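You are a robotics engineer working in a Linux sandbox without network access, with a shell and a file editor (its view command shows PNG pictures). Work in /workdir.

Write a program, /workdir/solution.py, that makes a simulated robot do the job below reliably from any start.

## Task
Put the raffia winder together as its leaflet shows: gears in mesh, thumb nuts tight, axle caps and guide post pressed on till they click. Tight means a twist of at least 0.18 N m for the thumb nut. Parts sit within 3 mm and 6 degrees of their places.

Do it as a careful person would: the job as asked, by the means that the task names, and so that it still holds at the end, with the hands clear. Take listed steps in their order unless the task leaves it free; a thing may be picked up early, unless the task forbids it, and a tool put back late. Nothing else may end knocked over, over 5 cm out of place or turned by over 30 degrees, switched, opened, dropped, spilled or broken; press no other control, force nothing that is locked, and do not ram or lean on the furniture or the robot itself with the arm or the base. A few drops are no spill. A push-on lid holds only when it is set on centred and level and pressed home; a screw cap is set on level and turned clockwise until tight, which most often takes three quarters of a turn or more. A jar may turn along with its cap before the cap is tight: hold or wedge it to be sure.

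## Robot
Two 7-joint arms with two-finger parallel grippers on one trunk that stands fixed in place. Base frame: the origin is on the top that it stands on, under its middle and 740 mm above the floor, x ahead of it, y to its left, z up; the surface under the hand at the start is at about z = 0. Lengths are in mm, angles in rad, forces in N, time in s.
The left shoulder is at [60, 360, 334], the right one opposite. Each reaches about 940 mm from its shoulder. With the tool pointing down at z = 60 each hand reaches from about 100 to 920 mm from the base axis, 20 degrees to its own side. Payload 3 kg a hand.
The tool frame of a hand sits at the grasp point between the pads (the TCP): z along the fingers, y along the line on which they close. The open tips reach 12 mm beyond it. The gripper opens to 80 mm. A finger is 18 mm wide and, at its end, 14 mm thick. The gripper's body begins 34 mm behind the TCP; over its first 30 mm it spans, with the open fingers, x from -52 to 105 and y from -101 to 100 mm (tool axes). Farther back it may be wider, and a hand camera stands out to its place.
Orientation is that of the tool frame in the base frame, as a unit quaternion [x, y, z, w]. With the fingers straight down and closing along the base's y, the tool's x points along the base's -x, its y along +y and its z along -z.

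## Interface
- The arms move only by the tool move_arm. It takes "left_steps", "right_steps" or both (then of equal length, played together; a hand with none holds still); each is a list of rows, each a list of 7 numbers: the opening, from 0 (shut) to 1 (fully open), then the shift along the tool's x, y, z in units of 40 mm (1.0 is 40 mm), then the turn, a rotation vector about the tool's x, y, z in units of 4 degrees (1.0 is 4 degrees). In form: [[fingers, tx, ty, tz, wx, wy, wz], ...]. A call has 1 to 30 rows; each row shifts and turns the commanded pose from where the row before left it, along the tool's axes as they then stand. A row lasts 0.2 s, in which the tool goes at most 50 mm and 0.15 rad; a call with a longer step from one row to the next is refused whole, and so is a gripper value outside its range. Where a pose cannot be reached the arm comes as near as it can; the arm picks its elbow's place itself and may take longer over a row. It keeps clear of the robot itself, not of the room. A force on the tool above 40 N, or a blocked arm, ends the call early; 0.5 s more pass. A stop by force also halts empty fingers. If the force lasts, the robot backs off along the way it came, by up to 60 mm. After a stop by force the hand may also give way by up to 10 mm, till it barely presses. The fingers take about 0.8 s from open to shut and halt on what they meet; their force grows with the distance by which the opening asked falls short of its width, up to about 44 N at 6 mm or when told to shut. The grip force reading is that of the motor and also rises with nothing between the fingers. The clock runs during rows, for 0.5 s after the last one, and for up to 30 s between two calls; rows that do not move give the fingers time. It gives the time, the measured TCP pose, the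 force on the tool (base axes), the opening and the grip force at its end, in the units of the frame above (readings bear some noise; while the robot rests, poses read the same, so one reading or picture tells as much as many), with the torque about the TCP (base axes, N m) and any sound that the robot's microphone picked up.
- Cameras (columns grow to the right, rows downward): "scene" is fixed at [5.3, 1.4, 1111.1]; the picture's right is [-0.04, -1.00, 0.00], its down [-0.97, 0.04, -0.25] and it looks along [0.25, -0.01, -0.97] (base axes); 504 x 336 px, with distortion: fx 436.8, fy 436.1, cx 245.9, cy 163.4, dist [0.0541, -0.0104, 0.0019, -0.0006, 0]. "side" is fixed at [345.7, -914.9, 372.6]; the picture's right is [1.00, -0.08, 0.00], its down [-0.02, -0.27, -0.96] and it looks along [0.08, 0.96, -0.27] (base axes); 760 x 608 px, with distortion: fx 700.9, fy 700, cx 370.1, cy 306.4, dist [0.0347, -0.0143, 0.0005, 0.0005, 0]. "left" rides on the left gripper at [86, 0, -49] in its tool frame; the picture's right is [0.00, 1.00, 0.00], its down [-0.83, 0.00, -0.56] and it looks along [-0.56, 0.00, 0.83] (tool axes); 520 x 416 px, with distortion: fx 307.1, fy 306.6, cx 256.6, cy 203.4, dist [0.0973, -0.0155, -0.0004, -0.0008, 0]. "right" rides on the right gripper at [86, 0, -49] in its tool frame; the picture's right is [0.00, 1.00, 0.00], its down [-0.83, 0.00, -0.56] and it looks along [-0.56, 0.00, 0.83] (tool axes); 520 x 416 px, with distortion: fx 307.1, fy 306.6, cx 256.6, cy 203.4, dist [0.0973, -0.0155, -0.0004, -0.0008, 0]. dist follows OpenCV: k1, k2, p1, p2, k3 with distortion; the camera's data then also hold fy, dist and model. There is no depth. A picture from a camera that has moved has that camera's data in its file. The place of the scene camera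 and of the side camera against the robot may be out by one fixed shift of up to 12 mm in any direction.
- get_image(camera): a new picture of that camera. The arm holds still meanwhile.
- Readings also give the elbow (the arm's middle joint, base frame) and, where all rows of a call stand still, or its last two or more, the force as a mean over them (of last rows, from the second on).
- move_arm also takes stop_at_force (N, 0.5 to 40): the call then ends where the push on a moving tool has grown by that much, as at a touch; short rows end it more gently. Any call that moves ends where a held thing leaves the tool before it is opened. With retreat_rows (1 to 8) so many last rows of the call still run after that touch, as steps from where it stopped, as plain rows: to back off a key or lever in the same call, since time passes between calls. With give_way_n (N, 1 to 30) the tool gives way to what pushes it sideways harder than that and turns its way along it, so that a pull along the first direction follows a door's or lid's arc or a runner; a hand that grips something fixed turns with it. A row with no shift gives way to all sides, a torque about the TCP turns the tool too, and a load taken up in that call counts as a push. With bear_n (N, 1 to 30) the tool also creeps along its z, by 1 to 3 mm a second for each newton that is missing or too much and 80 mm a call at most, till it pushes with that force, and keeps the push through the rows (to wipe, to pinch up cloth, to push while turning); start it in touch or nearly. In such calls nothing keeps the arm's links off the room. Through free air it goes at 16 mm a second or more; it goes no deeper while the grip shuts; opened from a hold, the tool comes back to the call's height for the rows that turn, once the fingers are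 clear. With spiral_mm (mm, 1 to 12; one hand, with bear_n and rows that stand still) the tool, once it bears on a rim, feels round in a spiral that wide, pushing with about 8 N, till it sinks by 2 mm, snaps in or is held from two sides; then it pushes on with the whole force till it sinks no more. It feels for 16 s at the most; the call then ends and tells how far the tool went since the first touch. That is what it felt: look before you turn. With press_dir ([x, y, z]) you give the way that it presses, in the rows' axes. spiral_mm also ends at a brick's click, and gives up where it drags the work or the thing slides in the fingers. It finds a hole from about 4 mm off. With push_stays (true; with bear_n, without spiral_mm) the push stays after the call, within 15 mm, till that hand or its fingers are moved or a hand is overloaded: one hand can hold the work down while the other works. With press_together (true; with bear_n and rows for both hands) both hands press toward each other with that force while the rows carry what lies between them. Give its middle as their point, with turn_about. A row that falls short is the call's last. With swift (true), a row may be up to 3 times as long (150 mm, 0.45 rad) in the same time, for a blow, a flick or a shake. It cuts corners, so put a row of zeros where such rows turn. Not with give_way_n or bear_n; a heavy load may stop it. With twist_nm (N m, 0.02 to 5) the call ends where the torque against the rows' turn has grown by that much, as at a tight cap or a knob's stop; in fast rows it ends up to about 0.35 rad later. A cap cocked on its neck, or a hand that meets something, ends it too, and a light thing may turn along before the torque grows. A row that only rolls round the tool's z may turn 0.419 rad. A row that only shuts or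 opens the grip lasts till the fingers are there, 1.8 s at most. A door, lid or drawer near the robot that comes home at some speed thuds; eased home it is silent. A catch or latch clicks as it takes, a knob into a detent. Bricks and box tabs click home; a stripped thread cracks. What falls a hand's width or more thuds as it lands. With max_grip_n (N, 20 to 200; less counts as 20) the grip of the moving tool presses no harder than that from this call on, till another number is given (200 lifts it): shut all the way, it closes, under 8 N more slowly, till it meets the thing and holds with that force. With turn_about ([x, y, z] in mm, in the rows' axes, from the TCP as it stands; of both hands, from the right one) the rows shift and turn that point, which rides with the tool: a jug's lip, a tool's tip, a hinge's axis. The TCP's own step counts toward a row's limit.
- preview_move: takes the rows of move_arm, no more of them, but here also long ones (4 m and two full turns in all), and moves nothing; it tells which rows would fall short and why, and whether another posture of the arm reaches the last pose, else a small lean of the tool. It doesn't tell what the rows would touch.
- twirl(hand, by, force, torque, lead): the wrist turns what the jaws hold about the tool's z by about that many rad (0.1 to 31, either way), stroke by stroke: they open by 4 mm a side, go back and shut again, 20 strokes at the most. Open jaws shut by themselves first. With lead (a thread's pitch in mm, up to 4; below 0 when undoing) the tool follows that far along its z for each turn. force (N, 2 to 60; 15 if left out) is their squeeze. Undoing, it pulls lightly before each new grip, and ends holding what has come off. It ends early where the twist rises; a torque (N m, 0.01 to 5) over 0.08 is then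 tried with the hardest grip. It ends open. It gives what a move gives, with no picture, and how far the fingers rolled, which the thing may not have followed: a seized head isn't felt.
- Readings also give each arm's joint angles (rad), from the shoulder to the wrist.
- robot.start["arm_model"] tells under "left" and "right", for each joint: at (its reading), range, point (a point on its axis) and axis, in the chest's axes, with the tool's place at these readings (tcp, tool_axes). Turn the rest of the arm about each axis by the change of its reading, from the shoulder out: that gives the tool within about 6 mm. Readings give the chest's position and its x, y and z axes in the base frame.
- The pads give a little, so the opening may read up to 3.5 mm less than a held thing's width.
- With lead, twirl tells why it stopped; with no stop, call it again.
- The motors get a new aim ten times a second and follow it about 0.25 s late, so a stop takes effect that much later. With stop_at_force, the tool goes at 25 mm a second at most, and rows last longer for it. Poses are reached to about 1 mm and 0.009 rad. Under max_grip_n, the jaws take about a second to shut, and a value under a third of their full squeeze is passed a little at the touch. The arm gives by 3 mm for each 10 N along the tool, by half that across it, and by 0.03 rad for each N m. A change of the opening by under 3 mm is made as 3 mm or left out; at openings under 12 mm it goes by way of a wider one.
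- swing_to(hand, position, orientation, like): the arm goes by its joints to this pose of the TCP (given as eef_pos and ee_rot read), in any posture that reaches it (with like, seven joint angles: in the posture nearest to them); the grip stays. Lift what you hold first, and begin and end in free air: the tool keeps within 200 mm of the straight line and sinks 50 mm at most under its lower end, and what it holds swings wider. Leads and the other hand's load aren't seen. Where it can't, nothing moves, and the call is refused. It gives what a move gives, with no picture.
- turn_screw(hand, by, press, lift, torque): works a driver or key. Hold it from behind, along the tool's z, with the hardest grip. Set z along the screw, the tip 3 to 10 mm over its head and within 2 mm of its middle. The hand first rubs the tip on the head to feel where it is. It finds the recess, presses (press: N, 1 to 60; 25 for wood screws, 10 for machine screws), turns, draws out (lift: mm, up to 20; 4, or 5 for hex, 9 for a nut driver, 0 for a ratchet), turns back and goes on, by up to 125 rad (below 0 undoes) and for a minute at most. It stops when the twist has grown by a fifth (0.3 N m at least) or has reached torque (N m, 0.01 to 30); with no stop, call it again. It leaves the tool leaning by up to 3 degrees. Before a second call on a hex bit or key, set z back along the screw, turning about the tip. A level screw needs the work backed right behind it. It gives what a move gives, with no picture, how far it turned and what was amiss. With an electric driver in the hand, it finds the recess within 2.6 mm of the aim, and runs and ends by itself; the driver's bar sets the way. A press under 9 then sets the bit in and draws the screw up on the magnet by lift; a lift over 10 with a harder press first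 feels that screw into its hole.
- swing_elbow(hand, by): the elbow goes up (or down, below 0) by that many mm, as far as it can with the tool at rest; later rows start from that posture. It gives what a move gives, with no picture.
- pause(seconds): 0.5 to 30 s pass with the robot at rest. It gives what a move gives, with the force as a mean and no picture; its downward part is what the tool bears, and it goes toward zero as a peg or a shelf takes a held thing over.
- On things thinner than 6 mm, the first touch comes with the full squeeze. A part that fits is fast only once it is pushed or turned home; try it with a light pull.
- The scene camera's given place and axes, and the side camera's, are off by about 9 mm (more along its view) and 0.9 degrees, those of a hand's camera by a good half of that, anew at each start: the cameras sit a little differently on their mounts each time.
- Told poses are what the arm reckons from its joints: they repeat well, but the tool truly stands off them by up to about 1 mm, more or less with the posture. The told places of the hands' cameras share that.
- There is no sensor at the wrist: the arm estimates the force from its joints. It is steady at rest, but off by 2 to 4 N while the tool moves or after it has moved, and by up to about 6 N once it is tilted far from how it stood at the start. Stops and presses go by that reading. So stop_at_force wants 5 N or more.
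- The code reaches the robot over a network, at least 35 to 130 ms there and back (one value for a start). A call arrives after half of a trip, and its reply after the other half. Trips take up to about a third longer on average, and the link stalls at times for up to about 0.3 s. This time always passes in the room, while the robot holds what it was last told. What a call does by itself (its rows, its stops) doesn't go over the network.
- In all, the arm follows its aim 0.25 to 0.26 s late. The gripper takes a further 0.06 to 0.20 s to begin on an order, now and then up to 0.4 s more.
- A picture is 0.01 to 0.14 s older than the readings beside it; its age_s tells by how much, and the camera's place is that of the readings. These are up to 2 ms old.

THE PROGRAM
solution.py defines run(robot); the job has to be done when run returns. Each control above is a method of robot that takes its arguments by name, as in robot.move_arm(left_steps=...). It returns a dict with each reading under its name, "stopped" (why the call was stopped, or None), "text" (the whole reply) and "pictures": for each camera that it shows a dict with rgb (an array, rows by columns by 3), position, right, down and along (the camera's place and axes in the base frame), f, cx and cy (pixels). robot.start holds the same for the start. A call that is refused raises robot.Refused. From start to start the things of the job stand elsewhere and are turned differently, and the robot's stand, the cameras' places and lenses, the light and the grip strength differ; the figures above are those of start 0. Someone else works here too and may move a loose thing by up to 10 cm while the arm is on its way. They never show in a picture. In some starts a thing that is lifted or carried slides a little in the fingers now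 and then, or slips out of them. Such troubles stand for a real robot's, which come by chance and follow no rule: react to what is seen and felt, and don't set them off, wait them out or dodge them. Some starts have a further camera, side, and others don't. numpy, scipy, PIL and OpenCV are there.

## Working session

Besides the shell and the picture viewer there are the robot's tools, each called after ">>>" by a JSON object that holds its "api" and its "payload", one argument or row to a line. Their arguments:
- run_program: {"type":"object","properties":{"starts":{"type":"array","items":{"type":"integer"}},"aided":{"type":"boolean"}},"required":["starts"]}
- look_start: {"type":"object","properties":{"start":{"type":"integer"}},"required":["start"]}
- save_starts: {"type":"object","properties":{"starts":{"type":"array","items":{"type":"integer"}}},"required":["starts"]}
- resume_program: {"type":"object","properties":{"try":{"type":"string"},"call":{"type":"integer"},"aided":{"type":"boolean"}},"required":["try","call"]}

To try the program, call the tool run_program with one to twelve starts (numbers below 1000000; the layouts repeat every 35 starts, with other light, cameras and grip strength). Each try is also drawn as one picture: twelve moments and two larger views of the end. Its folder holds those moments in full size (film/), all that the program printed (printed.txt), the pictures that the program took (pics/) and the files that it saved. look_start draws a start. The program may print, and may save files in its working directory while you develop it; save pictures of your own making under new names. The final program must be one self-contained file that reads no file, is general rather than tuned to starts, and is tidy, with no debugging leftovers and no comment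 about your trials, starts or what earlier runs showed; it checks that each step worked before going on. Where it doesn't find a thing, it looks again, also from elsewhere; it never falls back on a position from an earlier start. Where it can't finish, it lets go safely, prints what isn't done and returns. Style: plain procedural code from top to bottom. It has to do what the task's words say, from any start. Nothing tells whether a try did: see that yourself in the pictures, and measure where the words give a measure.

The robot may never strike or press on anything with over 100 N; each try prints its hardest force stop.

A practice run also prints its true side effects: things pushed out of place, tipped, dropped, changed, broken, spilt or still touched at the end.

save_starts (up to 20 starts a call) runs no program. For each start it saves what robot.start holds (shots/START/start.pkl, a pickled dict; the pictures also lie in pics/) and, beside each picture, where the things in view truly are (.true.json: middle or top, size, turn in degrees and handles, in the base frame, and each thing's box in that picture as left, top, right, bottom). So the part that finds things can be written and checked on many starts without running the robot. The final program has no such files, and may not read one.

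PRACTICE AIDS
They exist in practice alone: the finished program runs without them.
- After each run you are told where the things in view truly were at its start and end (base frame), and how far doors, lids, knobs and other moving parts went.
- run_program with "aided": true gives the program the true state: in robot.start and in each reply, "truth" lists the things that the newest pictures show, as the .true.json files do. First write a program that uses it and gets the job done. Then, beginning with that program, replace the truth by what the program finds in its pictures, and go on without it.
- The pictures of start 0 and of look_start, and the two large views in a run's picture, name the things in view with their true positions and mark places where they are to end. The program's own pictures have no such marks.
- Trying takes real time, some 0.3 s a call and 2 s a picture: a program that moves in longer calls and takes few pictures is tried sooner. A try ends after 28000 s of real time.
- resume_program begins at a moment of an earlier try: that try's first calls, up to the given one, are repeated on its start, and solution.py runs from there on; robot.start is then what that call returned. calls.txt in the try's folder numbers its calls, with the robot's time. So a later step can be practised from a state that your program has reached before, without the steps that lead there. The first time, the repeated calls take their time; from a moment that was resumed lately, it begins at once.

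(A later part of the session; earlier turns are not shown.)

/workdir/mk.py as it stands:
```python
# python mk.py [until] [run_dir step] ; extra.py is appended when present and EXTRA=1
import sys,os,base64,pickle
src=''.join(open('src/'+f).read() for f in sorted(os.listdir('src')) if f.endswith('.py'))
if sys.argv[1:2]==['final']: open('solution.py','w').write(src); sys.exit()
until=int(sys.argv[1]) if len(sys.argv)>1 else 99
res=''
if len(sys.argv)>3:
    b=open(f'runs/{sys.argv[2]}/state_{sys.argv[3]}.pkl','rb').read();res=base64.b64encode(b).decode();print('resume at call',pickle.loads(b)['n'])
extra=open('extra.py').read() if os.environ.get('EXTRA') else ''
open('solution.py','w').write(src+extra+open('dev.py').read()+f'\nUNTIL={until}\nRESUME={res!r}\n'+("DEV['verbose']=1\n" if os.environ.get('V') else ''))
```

```bash
cd /workdir && export OMP_NUM_THREADS=1 OPENBLAS_NUM_THREADS=1 PYTHONPATH=.:$PYTHONPATH && python nm.py 058; grep -l -E "leant|blocked" runs/058*/dev.txt; python mk.py final; awk 'length>120' solution.py; cat src/a_head.py
```

```text
058_start217 bush@78:slip,search | large gear@198:pickFx4 | guard@282:pickF | nut@301:pickFx5,slip,searchx4,prevx4 | cap@652:prevx15,slipx2,searchx7,pickFx5
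058_start220 bush@118:pickFx2 | nut@357:slip,search | wheel@403:slip,search
058_start221 
058_start222 guard@288:pickF | wheel@412:overNONEx2 | core@461:pickF,search
058_start223 bush@111:pickF
058_start224 middle gear@172:pickF | guard@288:pickF
058_start225 guard@259:pickF
058_start226 guard@274:pickF
058_start227 reel@420:prevx2
058_start228 guard@229:shovex2,searchx2
058_start229 core@423:pickFx2,search
058_start230 bush@94:pickFx2 | guard@234:pickF | nut@290:grip0.01
"""Puts the raffia winder together in the order of its leaflet.

The base is found in the scene picture, and each hand camera is calibrated on it. The hand cameras
then find the loose parts by their outlines and colours. Every part is looked at again before it is
gripped, in the fingers before it is fitted, and in its place afterwards.

Lengths are in mm and angles in degrees. A pose is a pair of a position and a rotation matrix. The
kit's frame lies on the table under the middle of the base, x toward the leaflet, y along the base.
"""
import contextlib
import functools
import itertools

import cv2
import numpy as np
from scipy.spatial.distance import cdist
from scipy.spatial.transform import Rotation

# ---------------------------------------------------------------------------------------- the kit

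WOODEN_PIN, POST_HOLE, NEAR_STUD, TALL_AXLE, SHORT_AXLE, MEDIUM_AXLE, FAR_STUD = 148, 98, 52, -2, -41, -95, -158
PINS = {WOODEN_PIN: (5.4, 78), NEAR_STUD: (2.9, 63), TALL_AXLE: (4, 138), SHORT_AXLE: (4, 45),
        MEDIUM_AXLE: (4, 83), FAR_STUD: (2.9, 63)}  # place along the base: radius, top
GUARD_REST, POST_STAND, WALL = (115, 0, 12), (100, 190, 0), (390, 0, 0)
TABLE = 400, 590  # half depth and half width of the kit's part of the table
GUARD_CLEAR = 97  # the guard's x at which the hand has room between the base and a leaflet that stands close
HOMES = {'guard': GUARD_REST, 'post': POST_STAND}
ROUND_THE_BASE = [(170, 340, 0), (-150, 370, 0), (-130, 130, 0), (-130, -130, 0), (-150, -370, 0), (170, -340, 0)]

# rounds: (x, y, bottom, top, radius); blocks: (bottom, top, half length, half width);
# rings: (x, y, z, radius), edges that hide nothing; sideways: rings that show only when the part lies;
# sockets: (z, half side), the mouths of a square hole;
# teeth: their number; period: the smallest turn after which the thing looks the same;
# hold: (width, height of the fingertips) for the grip; lies: the tilts at which it may rest after a fall.
SHAPES = {
    'base': dict(blocks=[(0, 18, 42, 185)], rounds=[(0, y, 18, top - 3, r) for y, (r, top) in PINS.items()],
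                 rings=[(0, POST_HOLE, 18, 5)] + [(x, y, 18.3, 3.5) for x in (-32, 32) for y in (-176, 176)]),
    'wall': dict(blocks=[(0, 700, 1, 1000)]),
    'border': dict(blocks=[(0, 40, TABLE[0], 20)]),
    'stand': dict(blocks=[(0, 16, 20, 20)]),
    'rest': dict(blocks=[(0, 12, 26, 5)]),
    'tie': dict(blocks=[(0, 4, 5, 75)]),
    'mast': dict(rounds=[(0, 0, 0, 85, 50)] + [(-0.2 * z, 0, 104 + z, 144 + z, 20) for z in range(0, 480, 40)],
                 blocks=[(84, 104, 76, 28)]),
    'pedestal': dict(rounds=[(0, 0, 0, 140, 72), (0, 0, 140, 640, 62), (-50, 0, 0, 90, 90)]),
    'guard': dict(blocks=[(0, 5, 22, 120)], period=360, hold=(44, 1),
                  rings=[(0, 105, 5, 3.2), (0, 51, 5, 11.5), (0, -42, 5, 11.5), (0, -105, 5, 3.2)]),
    'post': dict(rounds=[(0, 0, 18, 72, 7.9), (0, 0, 73, 76.3, 10.7), (0, 0, 90.5, 93.5, 11), (0, 0, 3, 18, 4.3)],
                 hold=(22, 76), lies=(87.2,)),
    'large gear': dict(teeth=20, rounds=[(0, 0, 9.4, 24.4, 10.3)], blocks=[(24.4, 37.8, 7.05, 7.05)],
                       rings=[(0, 0, 39.7, 4.1), (0, 0, 0, 4.2)], period=90, hold=(20.6, 14), lies=(90, 131, 180)),
    'middle gear': dict(teeth=16, rounds=[(0, 0, 9.4, 16.8, 10.4)], rings=[(0, 0, 16.8, 4.2), (0, 0, 0, 4.2)],
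                        period=22.5, hold=(20.6, 10.9), lies=(90, 180)),
    'small gear': dict(teeth=10, rounds=[(0, 0, 9.4, 24.4, 10.3)], blocks=[(24.4, 37.8, 7.05, 7.05)],
                       rings=[(0, 0, 39.7, 4.1), (0, 0, 0, 4.2)], period=180, hold=(20.6, 14), lies=(109,)),
    'wheel': dict(rounds=[(0, 0, 0, 9.8, 35.9), (27.1, 0, 9.8, 38, 6.7)], sockets=[(0, 7.23), (9.8, 7.23)],
                  period=360, hold=(72, 2), lies=(90, -151)),
    'flange': dict(rounds=[(0, 0, 0, 4, 27.9), (0, 0, 4, 15.9, 10.8)], rings=[(0, 0, z, 4.35) for z in (0, 15.9)],
                   hold=(21.6, 6), lies=(90, 180)),
    'spool': dict(rounds=[(0, 0, 3.5, 46.3, 25.5)], rings=[(0, 0, 49.2, 22), (0, 0, 49.8, 7), (0, 0, 0, 7)],
                  sideways=[(0, 0, 0.6, 22)], hold=(51, 30), lies=(90,)),
    'reel': dict(rounds=[(0, 0, 0, 4.6, 28), (0, 0, 4.6, 50.2, 14)], rings=[(0, 0, 52.5, 12.2), (0, 0, 52.5, 4.3)],
                 hold=(28, 44), lies=(107, 180)),
    'core': dict(rounds=[(0, 0, 0, 47.5, 17.75)], rings=[(0, 0, z, 14.4) for z in (0, 47.5)], hold=(36, 38),
                 lies=(90,)),
    'pillar': dict(rounds=[(0, 0, 0, 27.9, 8.9)], rings=[(0, 0, z, 3.35) for z in (0, 27.9)], hold=(18, 12),
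                   lies=(90,)),
    'cap': dict(rounds=[(0, 0, 0, 15.7, 9.1)], rings=[(0, 0, 0, 4)], sideways=[(0, 0, 12, 9.1), (0, 0, 19, 4.5)],
                hold=(18.2, 2.5), lies=(90, 150, 180)),
    'bush': dict(rounds=[(0, 0, 0, 9.3, 9.3)], rings=[(0, 0, z, 4.25) for z in (0, 9.3)], hold=(18.6, 1.7),
                 lies=(90,)),
    'nut': dict(rounds=[(0, 0, 4, 13.6, 12.6), (0, 0, 0, 4, 6.8)], rings=[(0, 0, z, 3.1) for z in (0, 13.6)],
                hold=(25.5, 2), lies=(90, 180)),
}
LOOSE = {'large gear': 1, 'middle gear': 1, 'small gear': 1, 'wheel': 1, 'flange': 1, 'spool': 1, 'reel': 1,
         'core': 1, 'pillar': 2, 'cap': 2, 'bush': 3, 'nut': 2}
# Hue and least saturation against the table's colour; the grey parts have limits of lightness instead.
HUES = {'large gear': (-2, 0.3), 'cap': (-2, 0.3), 'flange': (-45, 0.3), 'post': (-50, 0.3), 'core': (-63, 0.08),
        'bush': (-78, 0.3), 'middle gear': (-85, 0.3), 'spool': (-119, 0.3), 'wheel': (-145, 0.3),
        'small gear': (122, 0.3)}
GREYS = {'pillar': (-3, -0.2), 'nut': (-0.7, 3), 'reel': (-0.6, 3)}
SOFT, PRESSED, EITHER_WAY_UP = ('core', 'spool'), ('cap', 'post'), ('bush', 'pillar', 'core', 'spool')
# The greatest lean from which a part that is let go falls back on its foot.
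STEADY = {'large gear': 70, 'middle gear': 75, 'small gear': 45, 'wheel': 70, 'flange': 77, 'spool': 36, 'reel': 50,
          'core': 32, 'pillar': 28, 'cap': 40, 'bush': 55, 'nut': 60, 'guard': 10, 'post': 0}
DISCS, HUBS = ('large gear', 'middle gear', 'wheel', 'flange'), ('large gear', 'small gear', 'reel')
SLABS = ('base', 'guard', 'stand', 'rest', 'tie')
FLAT_TOPS = {'base': 18, 'guard': 5, 'large gear': 9.4, 'wheel': 9.8}
POST_HEAD = 83
POST_HOLDS = (POST_HEAD, 11), (57, 7.9), (29, 7.9)  # where the fallen post can be held, and its radius there
# Points (along, aside) on and round the post's shaft, and on and round its head, with their colour and sign.
POST_MARKS = [(0, 1, [(5, 2), (13, 2), *itertools.product((22, 34, 46, 58, 68), (2, 6))]),
              (0, -1, [(5, 7), (13, 7), *itertools.product((22, 34, 46, 58, 68), [10])]),
              (1, 1, [(75, 2), (75, 8), (83, 3), (88, 3), (91, 2), (91, 8)]),
              (1, -1, [(69, 5), (75, 14), (83, 11), (91, 14), (99, 3), (99, 8)])]
TIGHT = 0.24  # N m, the twist that a thumb nut is given
DOUBTFUL, SURE = 0.4, 0.5  # scores of a sighting
CELL = 1.25  # of a map of the table
LEAFLET_SLOPE = np.array([0.48, 0, 0.877])

# -------------------------------------------------------------------------------------- the robot

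HANDS = ('left', 'right')
SIDE = {'left': 1, 'right': -1}
SHOULDER = {hand: np.array([60, 360.0 * SIDE[hand], 334]) for hand in HANDS}
CAMERA_PLACE, CAMERA_LOOK = np.array([86, 0, -49.0]), np.array([-0.56, 0, 0.83])
SPANS = 215, 705  # least and greatest distance of the wrist from the shoulder
FOREARM_RADII = 68, 68, 68, 68, 68, 88  # from the flange to the elbow
WRIST_MIDDLE, WRIST_RANGE = -45, 150  # the left tool's yaw from its bearing; the right one is mirrored
UP = np.array([0, 0, 1.0])
TIPS = 12.3
PALM_ROOM = 28  # how far a pin may stand up between the fingers, from the TCP
ALL_TILTS = (-28, -15, 0, 12, 25, 35, 45, 53)
END_TILTS = (0, -20, -28, 25, 45, 55, 62, 70, 78)  # for leaving a fallen part
ONLY_SLID = 12  # a part that lies farther off the fingers' middle is not lifted
GOOD_PLAN, POOR_PLAN = 6, 20  # costs

# Boxes in the tool frame, (x from, x to, y from, y to, front end in z); all reach back to the wrist.
# The fingers' y counts from the pad's face.
FINGER_BOXES = np.array([[-9, 9, 0, 15, TIPS], [-10, 10, 8, 17, -3], [-10, 10, 8, 20, -6], [-11, 11, 8, 25, -11],
                         [-11, 11, 8, 30, -18]])
# The ends of the edges that a finger shows to the hand's camera.
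FINGER_EDGES = [((8.3, 1.5, 10), (8.5, 13.3, 10.1)), ((8.8, 9.3, 9), (8.9, 9.3, -4.5)),
                ((8.8, 14.3, 7.5), (8.8, 14.3, -4.5)), ((7.5, 7.9, -5.9), (-7.5, 7.9, -5.9)),
                ((-8.7, 1, -5.4), (-8.7, 7.5, -5.5)), ((-8.7, 0, 0.5), (-8.7, 0, -4.5))]
BODY_BOXES = np.array([[-21, 21, -94, 94, -34], [-21, 21, -102, 102, -44], [-53, -21, -17, 17, -45],
                       [21, 40, -6, 6, -83], [40, 56, -6, 6, -77], [56, 72, -6, 6, -70], [72, 108, -15, 15, -44],
                       [-26, 26, -102, 102, -90], [-45, 45, -45, 45, -100], [-70, 70, -70, 70, -125]], float)

state = {}


class Trouble(Exception):
    """A step cannot be finished."""


class Slip(Trouble):
    """A part has left the fingers."""


# --------------------------------------------------------------------------------------- geometry

def unit(v):
    return v / np.maximum(np.linalg.norm(v, axis=-1, keepdims=True), 1e-9)


def wrap(angle, period=360):
    return (angle + period / 2) % period - period / 2


def turn(x=0, y=0, z=0):
    """The rotation matrix of a rotation vector."""
    return cv2.Rodrigues(np.radians([x, y, z]).astype(float))[0]


def turn_vector(rotation):
    return np.degrees(Rotation.from_matrix(rotation).as_rotvec())


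def yaw_of(rotation):
    return np.degrees(np.arctan2(rotation[1, 0] - rotation[0, 1], rotation[0, 0] + rotation[1, 1]))


def heading_of(way):
    return np.degrees(np.arctan2(way[1], way[0]))


def placed(pose, points):
    return np.asarray(points, float) @ pose[1].T + pose[0]


def local(pose, points):
    return (np.asarray(points, float) - pose[0]) @ pose[1]


def compose(outer, inner):
    return placed(outer, inner[0]), outer[1] @ inner[1]


def inverse(pose):
    return -pose[0] @ pose[1], pose[1].T


def upright(position, yaw=0):
    return np.array(position, float), turn(z=yaw)


def shifted(pose, shift):
    return pose[0] + shift, pose[1]


def mesh(*axes):
    """All combinations of the values along the axes, one to a row."""
    return np.stack(np.meshgrid(*axes, indexing='ij'), -1).reshape(-1, len(axes)).astype(float)


def ring(x, y, z, radius, count=28):
    """Points on a level circle, and the directions of the circle there."""
    angles = (np.arange(count) + 0.5) * 2 * np.pi / count
    out = np.stack([np.cos(angles), np.sin(angles), 0 * angles], 1)
    return [x, y, z] + radius * out, np.cross(UP, out)


def line(start, end, count):
    start, end = np.array(start, float), np.array(end, float)
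    share = (np.arange(count)[:, None] + 0.5) / count
    return start + share * (end - start), np.tile(unit(end - start), (count, 1))


def rectangle(z, half_x, half_y):
    corners = [(half_x, half_y, z), (-half_x, half_y, z), (-half_x, -half_y, z), (half_x, -half_y, z)]
    counts = [int(4 + half / 5) for half in (half_x, half_y, half_x, half_y)]
    return [line(corners[i], corners[(i + 1) % 4], counts[i]) for i in range(4)]


def join(pieces):
    return np.vstack([piece[0] for piece in pieces]), np.vstack([piece[1] for piece in pieces])


def tooth_outline(teeth, z):
    pitch = 1.5 * teeth
    flank = [(pitch - 3.6, 2.3), (pitch, 2.2), (pitch + 2.7, 0.96)]
    tooth = [(r, -half / r) for r, half in flank] + [(r, half / r) for r, half in flank[::-1]]
    corners = np.array([[r * np.cos(a + k * 2 * np.pi / teeth), r * np.sin(a + k * 2 * np.pi / teeth), z]
                        for k in range(teeth) for r, a in tooth])
    following = np.roll(corners, -1, 0)
    return (corners + following) / 2, unit(following - corners)


def solids(kind, teeth_by=2.7):
    """The cylinders of a thing; a gear's disc reaches that far beyond its pitch circle."""
    shape = SHAPES[kind]
    disc = [(0, 0, 0, 9.4, 1.5 * shape['teeth'] + teeth_by)] if 'teeth' in shape else []
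    return disc + shape.get('rounds', [])


@functools.cache
def radius_of(kind):
    return max([np.hypot(x, y) + r for x, y, _, _, r in solids(kind)]
               + [np.hypot(*block[2:]) for block in SHAPES[kind].get('blocks', [])])


@functools.cache
def height_of(kind):
    shape = SHAPES[kind]
    return max([solid[3] for solid in solids(kind)] + [block[1] for block in shape.get('blocks', [])]
               + [mark[2] for mark in shape.get('rings', []) + shape.get('sideways', [])])


def middle_of(kind, pose):
    return placed(pose, [0, 0, height_of(kind) / 2])


def heart_of(kind):
    """The middle of what a part shows most of, in its own frame."""
    return UP * (6 if kind in DISCS else height_of(kind) / 2)


def half_length(kind, pose):
    """The way from a part's middle to its end."""
    return pose[1][:, 1] * SHAPES[kind]['blocks'][0][3] if kind == 'guard' else pose[1][:, 2] * height_of(kind) / 2


def bottom_of(kind, pose):
    """The height of a part's lowest point."""
    shape, up = SHAPES[kind], pose[1][2]
    circles = [(x, y, z, r) for x, y, *span, r in solids(kind) for z in span] + shape.get('rings', [])
    ends = [up @ [x, y, z] - r * np.hypot(*up[:2]) for x, y, z, r in circles + shape.get('sideways', [])]
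    ends += [up[2] * z - np.abs(up[:2]) @ block[2:] for block in shape.get('blocks', []) for z in block[:2]]
    return pose[0][2] + min(0, *ends)


def lean_of(kind, pose):
    """By how much a part would have to be turned to stand the right way up."""
    rise = abs(pose[1][2, 2]) if kind in EITHER_WAY_UP else pose[1][2, 2]
    return np.degrees(np.arccos(np.clip(rise, -1, 1)))


def resting(kind, place, axes):
    """The pose of a part that is turned so and lies on a level surface, its middle over the place."""
    pose = place - axes[:, 2] * height_of(kind) / 2, axes
    return shifted(pose, UP * (place[2] - bottom_of(kind, pose)))


def at_rest(kind, pose):
    """The pose in which a part comes to rest once it is let go just over the table."""
    lean, place = lean_of(kind, pose), middle_of(kind, pose) * [1, 1, 0]
    if lean < STEADY[kind]:
        return upright(place, yaw_of(pose[1]))
    tilt = min(np.abs(SHAPES[kind]['lies']), key=lambda tilt: abs(tilt - lean))
    return resting(kind, place, turn(z=heading_of(pose[1][:, 2])) @ turn(y=tilt))


def beside(kind, pose, points):
    """How far the points lie beside a thing, seen from above."""
    if kind in SLABS:
        beyond = np.abs(local(pose, points)[..., :2]) - SHAPES[kind]['blocks'][0][2:]
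        return np.linalg.norm(np.maximum(beyond, 0), axis=-1)
    reach = np.hypot(radius_of(kind), np.hypot(*pose[1][2, :2]) * height_of(kind) / 2)
    return np.maximum(np.linalg.norm((points - middle_of(kind, pose))[..., :2], axis=-1) - reach, 0)


def behind_box(points, eye, low, high):
    """Which points a box hides from the eye."""
    ray = eye - points
    ray[np.abs(ray) < 1e-9] = 1e-9
    a, b = (low - points) / ray, (high - points) / ray
    return np.maximum(np.minimum(a, b).max(1), 0) < np.minimum(np.maximum(a, b).min(1), 1)


def behind_shape(kind, points, eye, grow=-0.3):
    """Which points a thing hides from the eye, all in the thing's own frame."""
    hidden = np.zeros(len(points), bool)
    ray = eye - points
    rise = np.where(np.abs(ray[:, 2]) < 1e-9, 1e-9, ray[:, 2])
    for x, y, bottom, top, radius in solids(kind, 2.7 if grow > 0 else -3.6):
        a, b = (bottom - grow - points[:, 2]) / rise, (top - 0.3 - points[:, 2]) / rise
        enter, leave = np.maximum(np.minimum(a, b), 0), np.minimum(np.maximum(a, b), 1)
        out = points[:, :2] - [x, y]
        nearest = np.clip(-(out * ray[:, :2]).sum(1) / ((ray[:, :2] ** 2).sum(1) + 1e-9), enter, leave)
        hidden |= (enter < leave) & (np.hypot(*(out + nearest[:, None] * ray[:, :2]).T) < radius + grow)
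    for bottom, top, half_x, half_y in SHAPES[kind].get('blocks', []):
        hidden |= behind_box(points, eye, np.array([-half_x, -half_y, bottom]) - grow,
                             np.array([half_x + grow, half_y + grow, top - 0.3]))
    return hidden


def stripes(kind, eye):
    """Points on the round sides that face the eye. The shading there runs along the axis."""
    _, _, bottom, top, radius = solids(kind)[0]
    angles = np.arctan2(eye[1], eye[0]) + np.linspace(-0.9, 0.9, 9)
    feet = radius * np.stack([np.cos(angles), np.sin(angles), 0 * angles], 1)
    return join([line(foot + (bottom + 1.5) * UP, foot + (top - 1.5) * UP, 3) for foot in feet])


def outline(kind, eye, lying=False):
    """Points and directions of the edges that a thing shows to the eye, in its own frame."""
    if kind == 'leaflet':
        rows = [line(s * LEAFLET_SLOPE + [0, -200, 3], s * LEAFLET_SLOPE + [0, 200, 3], 30) for s in (0, 98, 186, 303)]
        columns = [line([0, y, 3], 270 * LEAFLET_SLOPE + [0, y, 3], 20) for y in (-207.5, -40, 119, 207.5)]
        return join(rows + columns)
    shape = SHAPES[kind]
    pieces = [ring(*mark, 16) for mark in shape.get('rings', []) + shape.get('sideways', []) * lying]
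    for x, y, bottom, top, radius in shape.get('rounds', []):
        if kind != 'base':
            pieces += [ring(x, y, bottom, radius), ring(x, y, top, radius)]
        toward = eye[:2] - [x, y]
        spread = np.arccos(min(radius / max(np.linalg.norm(toward), 1e-9), 1))
        for angle in np.arctan2(toward[1], toward[0]) + np.array([-spread, spread]):
            foot = [x + radius * np.cos(angle), y + radius * np.sin(angle)]
            pieces.append(line([*foot, bottom], [*foot, top], int(min(1 + (top - bottom) / 3, 10))))
    for bottom, top, half_x, half_y in shape.get('blocks', []):
        pieces += rectangle(top, half_x, half_y)
    for z, half in shape.get('sockets', []):
        pieces += rectangle(z, half, half)
    if 'teeth' in shape:
        for z, facing in ((9.4, eye[2] > 9.4), (0, eye[2] < 0)):
            points, directions = tooth_outline(shape['teeth'], z)
            shown = facing | ((np.cross(directions, UP) * unit((eye - points) * [1, 1, 0])).sum(1) > 0.6)
            pieces.append((points[shown], directions[shown]))
    points, directions = join(pieces)
    end_on = np.abs((directions * unit(eye - points))[:, :2].sum(1)) > 0.85
    shown = ~behind_shape(kind, points, eye) & ~end_on
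    return points[shown], directions[shown]
```

```bash
cd /workdir && cat src/b_vision.py
```

```text
# --------------------------------------------------------------------------------------- pictures

def make_view(picture, tool=None, opening=80):
    """A picture with its camera's data, its edges, and the hand that took it."""
    rgb = picture['rgb'].astype(np.float32)
    tones = cv2.GaussianBlur(16 * np.sqrt(rgb + 8), (0, 0), 0.7)
    logs = np.log(cv2.GaussianBlur(rgb, (0, 0), 1.0) + 6)
    tints = np.dstack([logs[..., 0] - logs[..., 1], logs[..., 2] - logs[..., 1], logs.mean(2)])
    tints -= np.median(tints[(np.hypot(tints[..., 0], tints[..., 1]) < 0.35) & (tints[..., 2] > 4)], 0)
    axes = Rotation.from_matrix(np.array([picture['right'], picture['down'], picture['along']]).T).as_matrix()
    told = np.array(picture['position'], float), axes
    lens = picture['f'], picture.get('fy', picture['f']), picture['cx'], picture['cy'], *picture['dist']
    return dict(tones=tones, grain=cv2.GaussianBlur(grain(tones), (0, 0), 1.0), tints=tints, told=told, camera=told,
                lens=lens, tool=tool, opening=opening)


def grain(tones):
    """The direction of the edges at each pixel, as a doubled angle whose length tells how distinct it is."""
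    across, down = (cv2.Sobel(tones, cv2.CV_32F, *order, scale=1 / 8) for order in ((1, 0), (0, 1)))
    a, b, c = (across * across).mean(2), (down * down).mean(2), (across * down).mean(2)
    return np.dstack([a - b, 2 * c]) / (a + b + 4)[..., None]


def corrected(view, fix):
    """The view with its camera shifted and turned on its mount."""
    return dict(view, camera=compose(view['told'], (fix[:3], turn(*fix[3:6]))))


def project(view, points):
    seen = local(view['camera'], points)
    f, fy, cx, cy, k1, k2, p1, p2, k3 = view['lens']
    depth = np.maximum(seen[..., 2], 1e-3)
    x, y = np.clip(seen[..., 0] / depth, -1.3, 1.3), np.clip(seen[..., 1] / depth, -1.3, 1.3)
    r2 = x * x + y * y
    bulge = 1 + r2 * (k1 + r2 * (k2 + r2 * k3))
    return np.stack([f * (x * bulge + 2 * p1 * x * y + p2 * (r2 + 2 * x * x)) + cx,
                     fy * (y * bulge + p1 * (r2 + 2 * y * y) + 2 * p2 * x * y) + cy], -1)


def sample(image, pixels, mode=cv2.INTER_LINEAR):
    """The image's values at a table of pixels."""
    values = cv2.remap(image, pixels.astype(np.float32), None, mode, borderMode=cv2.BORDER_REPLICATE)
    return values.reshape(*pixels.shape[:2], -1)


def in_frame(view, pixels, margin=3):
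    size = np.array(view['tones'].shape[1::-1])
    return ((pixels > margin) & (pixels < size - 1 - margin)).all(-1)


def in_sight(view, points, others=(), margin=1):
    """Which points lie in the picture, hidden neither by the fingers nor by the other things."""
    eye = view['camera'][0]
    shown = in_frame(view, project(view, points))
    if view['tool']:
        for mirror in ([1, 1, 1], [1, -1, 1]):
            pad = [0, view['opening'] / 2, 0]
            seen, origin = (local(view['tool'], p) * mirror - pad for p in (points, eye))
            for x0, x1, y0, y1, front in FINGER_BOXES:
                shown &= ~behind_box(seen, origin, np.array([x0, y0, -40]) - margin, np.array([x1, y1, front]) + margin)
    for other in others:
        seen, origin = local(other['pose'], points), local(other['pose'], eye)
        if other['kind'] == 'leaflet':
            slab = upright([0, 0, 0])[0], turn(y=np.degrees(np.arcsin(LEAFLET_SLOPE[0])))
            shown &= ~behind_box(local(slab, seen), local(slab, origin), [-5, -215, 0], [30, 215, 310])
        else:
            shown &= ~behind_shape(other['kind'], seen, origin, margin)
    return shown


def edges_in(view, kind, pose, others=(), shading=False):
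    """The edges of a thing that the view should show, in its own frame, and their share of all its edges."""
    eye, lying = local(pose, view['camera'][0]), bool(kind in LOOSE and abs(pose[1][2, 2]) < 0.95)
    points, directions = outline(kind, eye, lying)
    if shading and lying and kind != 'spool' and np.hypot(*eye[:2]) > 0.6 * abs(eye[2]):
        points, directions = join([(points, directions), stripes(kind, eye)])
    shown = in_sight(view, placed(pose, points), others)
    return points[shown], directions[shown], shown.mean()


def edge_match(view, points, directions):
    """For rows of points: how well the picture's edges run along the given directions, up to 1."""
    pixels = project(view, points)
    along = unit(project(view, points + 0.2 * directions) - pixels)
    found = sample(view['grain'], pixels)
    match = found[..., 0] * (along[..., 1] ** 2 - along[..., 0] ** 2) - 2 * found[..., 1] * along.prod(-1)
    return (match * in_frame(view, pixels)).mean(-1)


def edge_gaps(view, points, directions, reach):
    """For each point: its pixel, the normal there, how far along it the picture's edge lies, and a weight."""
    pixels = project(view, points)
    along = unit(project(view, points + 0.2 * directions) - pixels)
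    normals = along[:, ::-1] * [1, -1]
    steps = np.arange(-reach - 1, reach + 1.01, 0.5)
    cuts = pixels[:, None] + steps[:, None] * normals[:, None]
    profile = sum(sample(view['tones'], cuts + k * along[:, None], cv2.INTER_CUBIC) for k in (-1, 0, 1)) / 3
    slope = np.sqrt(((profile[:, 2:] - profile[:, :-2]) ** 2).mean(2))
    steps, before, middle, after = steps[2:-2], slope[:, :-2], slope[:, 1:-1], slope[:, 2:]
    peaks = (middle >= after) & (middle > before)
    best = np.argmax(peaks * np.sqrt(middle) * np.exp(-(steps / reach) ** 2), 1)
    a, b, c = (values[np.arange(len(points)), best] for values in (before, middle, after))
    gaps = steps[best] + 0.25 * np.clip((a - c) / np.minimum(a - 2 * b + c, -1e-6), -1, 1)
    return pixels, normals, gaps, 4 * peaks.any(1) * b * b / (b * b + 16) / (1 + (gaps / (0.35 * reach)) ** 2)


def nudged(pose, change, frame=np.eye(3)):
    """The pose shifted and turned in place, along and about the axes of the frame."""
    return pose[0] + frame @ change[:3], turn(*(frame @ change[3:])) @ pose[1]


def search_pose(views, kind, pose, shifts, yaws=(0,), others=()):
    """The best of the shifted and turned poses, with its match."""
    best = pose, -1
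    for yaw in yaws:
        trial = pose[0], pose[1] @ turn(z=yaw)
        total, weight = np.zeros(len(shifts)), 1e-9
        for view in views:
            points, directions, share = edges_in(view, kind, trial, others, shading=True)
            if len(points) >= 8:
                total += share * edge_match(view, placed(trial, points) + shifts[:, None], directions @ trial[1].T)
                weight += share
        if total.max() / weight > best[1]:
            best = shifted(trial, shifts[total.argmax()]), total.max() / weight
    return best


def fit_pose(views, kind, pose, freedom, others=(), frame=np.eye(3), reaches=(3, 2.5, 2, 2)):
    """Draws a thing's outline onto the edges in the views; freedom tells how far it may shift and turn."""
    change, stiffness = np.zeros(6), 1 / np.maximum(freedom, 1e-3) ** 2
    for reach in reaches:
        normal, pull = np.diag(stiffness), -stiffness * change
        trial = nudged(pose, change, frame)
        for view in views:
            points, directions, _ = edges_in(view, kind, trial, others)
            if len(points) < 8:
                continue
            pixels, normals, gaps, weights = edge_gaps(view, placed(trial, points), directions @ trial[1].T, reach)
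            slopes = np.stack([((project(view, placed(nudged(trial, step, frame), points)) - pixels) * normals).sum(1)
                               for step in 0.01 * np.eye(6)], 1) / 0.01
            normal += slopes.T @ (slopes * weights[:, None])
            pull += slopes.T @ (weights * gaps)
        change += np.linalg.solve(normal, pull)
    return search_pose(views, kind, nudged(pose, change, frame), np.zeros((1, 3)), others=others)


def flatten(view, image, xs, ys, z):
    """The image as it lies on a level plane, rows along x and columns along y, and where it is known."""
    pixels = project(view, mesh(xs, ys, [z]).reshape(len(xs), len(ys), 3))
    return sample(image, pixels), in_frame(view, pixels)


# ------------------------------------------------------------- the base, the cameras, the leaflet

def woodiness(view):
    warmth = view['tints'][..., 0] - view['tints'][..., 1]
    return np.clip((warmth - np.percentile(warmth, 25) - 0.3) / 0.3, 0, 1).astype(np.float32)


def find_base(views, middle, reach, yaws, cell=4):
    """The pose and match of the wooden bar of the base's size that stands out best."""
    steps = np.arange(-reach - 220, reach + 221, cell)
    xs, ys = middle[0] + steps, middle[1] + steps
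    flats = [flatten(view, woodiness(view), xs, ys, 12) for view in views]
    wood = sum(flat[..., 0] * known for flat, known in flats) / np.maximum(sum(known for _, known in flats), 1)
    offsets = mesh(*[np.arange(-220, 221, cell)] * 2, [0])
    best = None, -1
    for yaw in yaws:
        beyond = (np.abs(offsets @ turn(z=yaw))[:, :2] - [43, 186]).max(1)
        bar, border = np.clip(0.5 - beyond / cell, 0, 1), np.clip(0.5 - (np.abs(beyond - 12) - 12) / cell, 0, 1)
        pattern = (bar / bar.sum() - border / border.sum()).reshape(int(len(offsets) ** 0.5), -1)
        match = cv2.matchTemplate(wood.astype(np.float32), pattern.astype(np.float32), cv2.TM_CCORR)
        if match.max() > best[1]:
            row, column = np.unravel_index(match.argmax(), match.shape)
            best = upright([xs[row] + 220, ys[column] + 220, 0], yaw), match.max()
    return best


def softened(view, blur):
    return dict(view, grain=cv2.GaussianBlur(view['grain'], (0, 0), blur))


def on_fingers(view, lines):
    """Points and directions along the given lines of both fingers, in the base frame."""
    points, directions = join([line(*ends, 8) for ends in lines])
    points = points + [0, view['opening'] / 2, 0]
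    points, directions = join([(points, directions), (points * [1, -1, 1], directions * [1, -1, 1])])
    return placed(view['tool'], points), directions @ view['tool'][1].T


def camera_shift(views):
    """Roughly how far a hand's camera is shifted on its mount, by the fingers' edges, dark pads and light backs."""
    view = softened(dict(views[0], grain=np.mean([view['grain'] for view in views], 0)), 1.5)
    light = np.mean([view['tints'][..., 2] for view in views], 0)
    points, directions = on_fingers(view, FINGER_EDGES)
    pad, back = (on_fingers(view, [((8.8, y, 8), (8.8, y, 0))])[0] for y in (7, 11.8))
    layers, matches = [mesh(range(-18, 19), range(-18, 19), [depth]) for depth in range(-24, 25)], []
    for shifts in layers:
        shifts = (shifts @ view['told'][1].T)[:, None]
        contrast = sample(light, project(view, back - shifts)) - sample(light, project(view, pad - shifts))
        matches.append(edge_match(view, points - shifts, directions) + np.clip(contrast, -0.5, 0.5).mean((1, 2)))
    return np.vstack(layers)[np.argmax(matches)]


def calibrate(views, kit):
    """How a hand's camera sits on its mount and where that hand finds the kit, with the outline's match."""
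    spread = np.array([6, 6, 9, 0.6, 0.6, 0.6, 8, 8, 2])
    values = np.append(camera_shift(views), np.zeros(6))
    kit, _ = search_pose([softened(corrected(view, values), 2) for view in views], 'base', kit,
                         mesh(range(-24, 25, 2), range(-24, 25, 2), [0]), np.arange(-4, 4.1, 0.5))

    def kit_at(guess):
        return nudged(kit, np.array([guess[6], guess[7], 0, 0, 0, guess[8]]))

    def equations(view, points_at, directions, reach, shown):
        pixels, normals, gaps, weights = edge_gaps(corrected(view, values), points_at(values), directions, reach)
        slopes = np.stack([((project(corrected(view, guess), points_at(guess)) - pixels) * normals).sum(1)
                           for guess in values + 0.01 * np.eye(9)], 1) / 0.01
        return slopes.T @ (slopes * (weights * shown)[:, None]), slopes.T @ (weights * shown * gaps)

    for reach in (6, 6, 5, 4, 3, 3, 2, 2):
        normal, pull, pose = np.diag(1 / spread ** 2), -values / spread ** 2, kit_at(values)
        for view in views:
            seen = corrected(view, values)
            eye = local(pose, seen['camera'][0])
            guard = outline('guard', eye - GUARD_REST)
            points, directions = join([outline('base', eye), (guard[0] + GUARD_REST, guard[1])])
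            own, own_pull = equations(view, lambda guess: placed(kit_at(guess), points), directions @ pose[1].T,
                                      reach, in_sight(seen, placed(pose, points), margin=3))
            points, directions = on_fingers(view, FINGER_EDGES)
            fingers, fingers_pull = equations(view, lambda guess: points, directions, reach,
                                              in_frame(view, project(seen, points)) / len(views))
            # Each view's told pose has a small error of its own, which is eliminated here.
            share = own[:, :6] @ np.linalg.inv(own[:6, :6] + np.diag(1 / np.repeat([0.5, 0.08], 3) ** 2))
            normal += own - share @ own[:6] + fingers
            pull += own_pull - share @ own_pull[:6] + fingers_pull
        values += np.linalg.solve(normal, pull)
    match = search_pose([corrected(view, values) for view in views], 'base', kit_at(values), np.zeros((1, 3)))[1]
    return values[:6], kit_at(values), match


def find_leaflet(views, kit):
    """The pose of the leaflet behind the base, by its edges and the lines between its pictures."""
    pose = compose(kit, upright([170, 0, 0]))
    blurred = [softened(view, 1.5) for view in views]
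    pose, _ = search_pose(blurred, 'leaflet', pose, mesh(range(-36, 40, 3), range(-75, 76, 3), [0]) @ kit[1].T,
                          np.arange(-6, 6.1, 1))
    pose, _ = search_pose(views, 'leaflet', pose, mesh(range(-3, 4), range(-3, 4), [0]), np.arange(-1, 1.1, 0.25))
    return shifted(pose, kit[1][:, 0] * max(0, GUARD_REST[0] + 43 - local(kit, pose[0])[0]))
```

```bash
cd /workdir && cat src/c_detect.py
```

```text
# -------------------------------------------------------------------------------- the loose parts

def likeness(kind, tints):
    """How much each colour is that of the part, from 0 to 1."""
    saturation = np.hypot(tints[..., 0], tints[..., 1])
    if kind in GREYS:
        darkest, lightest = GREYS[kind]
        within = np.minimum(tints[..., 2] - darkest, lightest - tints[..., 2])
        return np.clip(3 - saturation / 0.12, 0, 1) * np.clip(0.5 + within / 0.2, 0, 1)
    hue, least = HUES[kind]
    off = np.abs(wrap(np.degrees(np.arctan2(tints[..., 1], tints[..., 0])) - hue))
    pale = np.clip(3.5 - saturation / 0.14, 0, 1) if kind == 'core' else 1
    return np.clip(2 * saturation / least - 1, 0, 1) * np.clip(2 - off / (12 + 1.2 / least), 0, 1) * pale


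def colour_match(view, kind, pose, others):
    _, _, bottom, top, radius = solids(kind, -3.6)[0]
    points = np.vstack([ring(0, 0, z, r)[0] for z, r in
                        ((top, radius - 1.8), ((bottom + top) / 2, radius), (bottom, radius - 1.8))])
    points = placed(pose, points[~behind_shape(kind, points, local(pose, view['camera'][0]))])
    points = points[in_sight(view, points, others)]
    return likeness(kind, sample(view['tints'], project(view, points)[None])).mean() if len(points) else 0


def table_map(view):
    """The view laid flat on the table: the places of its cells, their edges and colours, and which it shows."""
    eye, axes = view['camera']
    corners = mesh([-0.85, 0.85], [-0.68, 0.68], [1]) @ axes.T
    corners = eye + corners * eye[2] / np.maximum(-corners[:, 2:], 0.6)
    xs, ys = (np.arange(corners[:, i].min(), corners[:, i].max(), CELL) for i in (0, 1))
    tones, known = flatten(view, view['tones'], xs, ys, 0)
    return dict(places=mesh(xs, ys, [0]).reshape(len(xs), len(ys), 3), edges=grain(tones) * known[..., None],
                tints=flatten(view, view['tints'], xs, ys, 0)[0], known=known)


def peaks_of(response, table, least):
    """The places of the table at which a response peaks, the strongest first."""
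    peaks = (response == cv2.dilate(response, np.ones((11, 11)))) & (response > least)
    return table['places'][peaks][np.argsort(-response[peaks])]


def on_ray(eye, point, height):
    """The point at a height that the eye sees in the direction of the given one."""
    return eye + (point - eye) * (eye[2] - height) / (eye[2] - point[2])


def standing_hints(view, table, kind):
    """Poses at which the view shows a circle or a patch of colour that could be the top of a standing part."""
    eye, (_, _, _, top, radius) = view['camera'][0], solids(kind, -2)[0]
    scale = eye[2] / (eye[2] - top)
    if not 1 < scale < 2.5:
        return []
    size = int((radius + 8) * scale / CELL)
    dx, dy = np.mgrid[-size:size + 1, -size:size + 1] * CELL / scale
    out, angle = np.hypot(dx, dy), np.arctan2(dx, dy)
    face = ((out < radius) & (out > 0.8 * radius - 3)).astype(np.float32)
    colour = (likeness(kind, table['tints']) * table['known']).astype(np.float32)
    if 'teeth' in SHAPES[kind]:
        around = ((out > radius + 5) & (out < radius + 8)).astype(np.float32)
        response = cv2.filter2D(colour, -1, face / face.sum() - around / around.sum())
    else:
        radii = [radius] + [mark[3] for mark in SHAPES[kind].get('rings', []) if mark[2] == top]
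        rims = sum(np.exp(-((out - r) * scale / CELL) ** 2) for r in radii)
        response = sum(cv2.filter2D(table['edges'][..., i], -1, rims / rims.sum() * wave(2 * angle))
                       for i, wave in enumerate((np.cos, np.sin)))
        response = response * np.minimum(0.3 + cv2.filter2D(colour, -1, face / face.sum()), 1)
    return [upright(on_ray(eye, place, top) * [1, 1, 0]) for place in peaks_of(response, table, 0.25)[:LOOSE[kind] + 5]]


def level_at(place, things):
    """The height of the table at a place, or of the flat thing that covers it there."""
    return max([0] + [thing['pose'][0][2] + FLAT_TOPS[thing['kind']] for thing in things
                      if not beside(thing['kind'], thing['pose'], place)])


def fallen_hints(view, table, kind):
    """Poses, on the table or on a flat thing, at which the view shows a spot of a part's size and colour."""
    size = max(radius_of(kind), height_of(kind) / 2) / CELL
    colour = likeness(kind, table['tints']) * table['known']
    spots = np.dstack([colour, np.linalg.norm(table['edges'], axis=2)]).astype(np.float32)
    inner, outer = (cv2.GaussianBlur(spots, (0, 0), size * spread) for spread in (0.7, 1.8))
    flat = [thing for thing in state['fixed'] + state['fitted'] + state['loose']
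            if thing['kind'] in FLAT_TOPS and thing['kind'] != kind]
    levels = {0} | {thing['pose'][0][2] + FLAT_TOPS[thing['kind']] for thing in flat}
    for peak in peaks_of((inner - outer).sum(2) * inner.prod(2) ** 0.5, table, 0.02):
        for level in levels:
            place = on_ray(view['camera'][0], peak, level + heart_of(kind)[2])
            if level_at(place, flat) == level:
                yield upright([*place[:2], level])


def yaw_trials(kind):
    if 'period' not in SHAPES[kind]:
        return [0]
    return np.arange(0, SHAPES[kind]['period'], 90 / SHAPES[kind].get('teeth', 12))


def score_of(view, kind, pose, others):
    """How sure a view makes a part's pose, from 0 to about 0.8.

    Where any attitude is possible, the edges have to be crisp as well, which those of shadows are not.
    Less is asked of a part that a whole search has not found.
    """
    points, directions, share = edges_in(view, kind, pose, others)
    match = search_pose([view], kind, pose, np.zeros((1, 3)), others=others)[1]
    if kind in state['fallen'] and len(points):
        match = match / 2 + edge_gaps(view, placed(pose, points), directions @ pose[1].T, 2)[3].mean() / 8
    colour = colour_match(view, kind, pose, others) if kind in LOOSE else 1
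    bonus = (0.1 + 1.2 / SHAPES[kind]['teeth'] if 'teeth' in SHAPES[kind] else 0) + 0.12 * (kind in state['elusive'])
    return (match + bonus) * min(1, 0.25 + 1.25 * colour) * min(1, share / 0.8)


def best_fit(view, kind, poses, others, reach):
    """A part's best pose near one of the given ones, and its score."""
    steps = np.linspace(-reach, reach, 7 if np.linalg.norm(view['camera'][0] - poses[0][0]) > 65 * reach else 13)
    pose, _ = max((search_pose([view], kind, pose, mesh(steps, steps, [0]), others=others) for pose in poses),
                  key=lambda found: found[1])
    pose, _ = fit_pose([view], kind, pose, np.array([3, 3, 0.2, 0, 0, 5 * (len(poses) > 1)]), others)
    return pose, score_of(view, kind, pose, others)


def evidence(view, kind, fit, others):
    """Ranks the attitudes of one part: the one that accounts for most edges counts."""
    return (fit[1] - 0.3) * len(edges_in(view, kind, fit[0], others, True)[0]) ** 0.65


def laid(view, kind, pose, axes, level):
    """The pose in which a part that is turned so lies on a level, where the view shows the given pose."""
    lying = resting(kind, level * UP, axes)
    heart = placed(lying, heart_of(kind))
    return shifted(lying, on_ray(view['camera'][0], placed(pose, heart_of(kind)), heart[2]) - heart)


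def askew_fit(view, kind, pose, others, level):
    """The pose and score of a part that leans on something, or has rolled on, from near the given pose."""
    tips = [np.zeros(3), *ring(0, 0, 0, 10, 8)[0], *ring(0, 0, 0, 20, 12)[0]]
    pose, _ = best_fit(view, kind, [laid(view, kind, pose, turn(*tip) @ pose[1], level) for tip in tips], others, 5)
    pose, _ = search_pose([view], kind, pose, np.zeros((1, 3)), range(-45, 45, 3), others)
    pose, _ = fit_pose([view], kind, pose, np.array([3, 3, 3, 6, 6, 6]), others, reaches=(4, 3, 2.5, 2))
    return best_fit(view, kind, [laid(view, kind, pose, pose[1], level)], others, 1.5)


def examine(view, kind, pose, others):
    """A part's best pose near the given one, and its score. Once one of its kind has fallen, any attitude counts."""
    if kind not in state['fallen']:
        return best_fit(view, kind, [(pose[0], pose[1] @ turn(z=yaw)) for yaw in yaw_trials(kind)], others, 4)
    level, found = bottom_of(kind, pose), []
    for tilt in (0, *SHAPES[kind]['lies']):
        for yaws in np.arange(0, 360, 10).reshape(4, -1) if tilt % 180 else [yaw_trials(kind)]:
            poses = [laid(view, kind, pose, turn(z=yaw) @ turn(y=tilt), level) for yaw in yaws]
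            found.append(best_fit(view, kind, poses, others, 3 + radius_of(kind) / 3))
    if lean_of(kind, pose) > 10:
        found.append(best_fit(view, kind, [pose, pose], others, 3))
    best = max(found, key=lambda fit: evidence(view, kind, fit, others))
    if kind in DISCS and 0.2 < best[1] < 0.7:
        askew = [askew_fit(view, kind, fit[0], others, level) for fit in [best] + found[:best is not found[0]]]
        clearer = [fit for fit in askew if fit[1] > best[1] + 0.05 and lean_of(kind, fit[0]) > 10]
        best = max([best] + clearer, key=lambda fit: evidence(view, kind, fit, others))
    return best


def room_of(thing):
    """The radius of the circle that a part fills, seen from above."""
    kind, level = thing['kind'], abs(thing['pose'][1][2, 2]) > 0.98
    return radius_of(kind) if level else min(height_of(kind) / 2, *(solid[4] for solid in solids(kind)))


def explained(thing, other):
    """Whether the other thing takes up this thing's room, hid its middle when it was seen, or was taken for it."""
    kind, pose = thing['kind'], thing['pose']
    middle = placed(pose, [[0, 0, solids(kind)[0][3] - 1]]) if lean_of(kind, pose) < 10 else middle_of(kind, pose)[None]
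    if other['kind'] in LOOSE and abs(bottom_of(other['kind'], other['pose']) - bottom_of(kind, pose)) < 8:
        apart = np.linalg.norm((middle_of(other['kind'], other['pose']) - middle[0])[:2])
        if apart < room_of(thing) + room_of(other) - 7:
            return True
    if other['kind'] == kind:
        middle += 60 * unit(middle - thing['eye'])
    return other['kind'] != 'leaflet' and behind_shape(other['kind'], local(other['pose'], middle),
                                                       local(other['pose'], thing['eye']), 2)[0]


def merit(thing):
    """Ranks rival sightings: clear, large and near ones come first."""
    return thing['score'] + radius_of(thing['kind']) / 60 - np.linalg.norm(thing['eye'] - thing['pose'][0]) / 1500


def without_rivals(things):
    kept = []
    for thing in sorted(things, key=merit, reverse=True):
        if not any(explained(thing, other) for other in kept):
            kept.append(thing)
    return kept


def sightings(view, kinds, others):
    """The parts of these kinds that a view may show, apart from the other things, the surest first."""
    table, found = table_map(view), []
    for kind in kinds:
        poses = standing_hints(view, table, kind)
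        if kind in state['fallen']:
            poses += fallen_hints(view, table, kind)
        things = (dict(kind=kind, pose=pose, eye=view['camera'][0]) for pose in poses)
        least = 0.03 if kind in DISCS and kind in state['fallen'] else 0.25
        things = (thing for thing in things if colour_match(view, kind, thing['pose'], others) > least
                  and not any(explained(thing, other) for other in others))
        for thing in itertools.islice(things, 24):
            thing['pose'], thing['score'] = examine(view, kind, thing['pose'], others)
            found += [thing] * bool(thing['score'] > DOUBTFUL)
    return sorted(found, key=lambda thing: -thing['score'])


def find_guard(views, near, others):
    """The pose, level or not, and the score that several views give the fallen guard round a place."""
    freedom, reaches, found = np.array([9, 9, 25, 12, 12, 3]), (9, 9, 7, 7, 5, 5, 4, 3, 2, 2), []
    first, blurred = softened(views[0], 2), [softened(view, 1) for view in views]
    shifts = mesh(range(-140, 141, 4), range(-140, 141, 4), [0])
    for level, yaws in itertools.product((5, 45), np.arange(0, 360, 4).reshape(10, -1)):
        pose, _ = search_pose([first], 'guard', upright(near + level * UP), shifts, yaws)
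        pose, _ = fit_pose(views[:1], 'guard', pose, freedom, reaches=reaches)
        ray = unit(pose[0] - first['camera'][0])
        pitches = np.outer(range(-15, 16, 5), unit(np.cross(ray, pose[1][:, 1])))
        pose, _ = max((search_pose(blurred, 'guard', (pose[0], turn(*pitch) @ pose[1]), np.outer(range(-30, 31), ray))
                       for pitch in pitches), key=lambda fit: fit[1])
        pose, _ = fit_pose(views, 'guard', pose, freedom, others, reaches=reaches[4:])
        score = np.median([score_of(view, 'guard', pose, others) for view in views])
        flat = pose[0][2] < 2 and lean_of('guard', pose) < 4
        found.append((upright(pose[0] * [1, 1, 0], yaw_of(pose[1])) if flat else pose, score))
    return max(found, key=lambda fit: fit[1])


def post_colours(view):
    """The view with a picture of how much each pixel is like the post's wooden shaft and like its pale head."""
    tints = view['tints']
    light = tints[..., 2] - cv2.GaussianBlur(tints[..., 2], (0, 0), 15)
    pale = np.clip(2 - np.hypot(tints[..., 0], tints[..., 1]) / 0.1, 0, 1) * np.clip(0.5 + light / 0.5, 0, 1)
    return dict(view, colours=np.dstack([likeness('post', tints), pale]).astype(np.float32))


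def post_match(views, heads, axes):
    """For rows of poses: how much the post's shaft and head stand out. One that lies on something gains a little."""
    contrast = np.zeros((len(heads), 2))
    for view, (channel, sign, marks) in itertools.product(views, POST_MARKS):
        along, aside = np.vstack([marks, np.multiply(marks, [1, -1])]).T[..., None]
        across = unit(np.cross(axes, heads - view['camera'][0]))
        pixels = project(view, heads[:, None] + (along - POST_HEAD) * axes[:, None] + aside * across[:, None])
        contrast[:, channel] += sign * (sample(view['colours'], pixels)[..., channel] * in_frame(view, pixels)).mean(1)
    ends = heads[:, 2:] + axes[:, 2:] * [8, -65] - [11, 7.9]
    contact = np.exp(-((ends[..., None] - [0, FLAT_TOPS['base']]) / 2.5) ** 2).sum((1, 2))
    return np.maximum(contrast / len(views) + [0.6, 0], 0).prod(1) * (1 + 0.08 * contact) / 1.6


def refine_post(views, heads, axes, flat=False):
    """The post's best pose and its score, by ever finer trials round rows of poses. If flat, it lies on the table."""
    noise = np.random.default_rng(0).normal
    for spread in (3, 3, 2, 2, 1.2, 1.2, 0.7, 0.4, 0):
        if flat:
            heads[:, 2] = POST_HOLDS[0][1]
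            axes = unit(unit(axes * [1, 1, 0]) + UP * np.cos(np.radians(SHAPES['post']['lies'][0])))
        scores = np.hstack([post_match(views, *rows) for rows in zip(np.split(heads, 8), np.split(axes, 8))])
        kept = np.argsort(-scores)[:100].repeat(40)
        heads, axes = heads[kept] + noise(0, spread, (4000, 3)), unit(axes[kept] + noise(0, spread / 60, (4000, 3)))
    tilt, yaw = np.degrees(np.arccos(axes[0, 2])), heading_of(axes[0])
    return compose((heads[0], turn(z=yaw) @ turn(y=tilt * (tilt > 10))), upright(-POST_HEAD * UP)), scores.max()


def post_in_stand(views, others):
    """The best pose of the post in its stand, where it may lean, and its score."""
    mouth = compose(state['kit']['right'], upright(POST_STAND + 16 * UP))
    tips = np.vstack([np.zeros(3)] + [ring(0, 0, 0, lean, 3 * lean)[0] for lean in range(2, 19, 2)])
    poses = [compose(mouth, compose((0 * UP, turn(*tip)), upright(-16 * UP))) for tip in tips]
    pose, _ = max((search_pose(views, 'post', pose, mesh([0], [0], [0, 2])) for pose in poses), key=lambda fit: fit[1])
    pose, _ = fit_pose(views, 'post', pose, np.array([1, 1, 1, 1, 1, 0]), others)
    return pose, np.median([score_of(view, 'post', pose, others) for view in views])


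def find_post(views, near, others):
    """The pose and score of the fallen post round a place, starting from pale spots next to wood.

    Outside its stand it lies flat on the table, unless it is clearly higher and something props it up.
    """
    pose, score = post_in_stand(views, others)
    if score > DOUBTFUL - 0.1:
        return pose, SURE
    views, steps = [post_colours(view) for view in views], range(-160, 161, 4)
    places, likely = near + mesh(steps, steps, range(10, 91, 5)), 0
    for view in views:
        pixels = project(view, places).reshape(len(steps), -1, 2)
        fine, coarse = (sample(cv2.GaussianBlur(view['colours'], (0, 0), blur), pixels) for blur in (3, 11))
        likely += (np.minimum(coarse[..., 0], 0.1) * (fine - coarse)[..., 1] * in_frame(view, pixels)).ravel()
    ways = [UP] + [turn(z=yaw) @ turn(y=tilt) @ UP for yaw, tilt in mesh(range(0, 360, 8), (72, 87, 102))]
    pose, score = refine_post(views, places[np.argsort(-likely)[:600]].repeat(len(ways), 0), np.tile(ways, (600, 1)))
    axis = placed(pose, mesh([0], [0], range(0, 95, 5)))
    if axis[:, 2].mean() > 15 and cdist(axis, cloud_of(others)[0]).min() < 15:
        return pose, score
    heads, axes = np.tile(placed(pose, POST_HEAD * UP), (200, 1)), np.tile(pose[1][:, 2], (200, 1))
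    pose, flat_score = refine_post(views, heads, axes, flat=True)
    return pose, (score + flat_score) / 2


def fixtures(kit, leaflet):
    """The things that stand still: the kit's base and holders, the leaflet, the surroundings, the robot's feet."""
    things = [('base', kit), ('stand', compose(kit, upright(POST_STAND))), ('leaflet', leaflet),
              ('wall', compose(kit, upright(WALL))), ('border', compose(kit, upright([0, TABLE[1] + 60, 0]))),
              ('mast', upright([0, 0, 0]))]
    things += [('rest' if y else 'tie', compose(kit, upright([GUARD_REST[0], y, 0]))) for y in (-80, 0, 80)]
    things += [('pedestal', upright([*SHOULDER[hand][:2], 0], 0)) for hand in HANDS]
    return [dict(kind=kind, pose=pose) for kind, pose in things]
```

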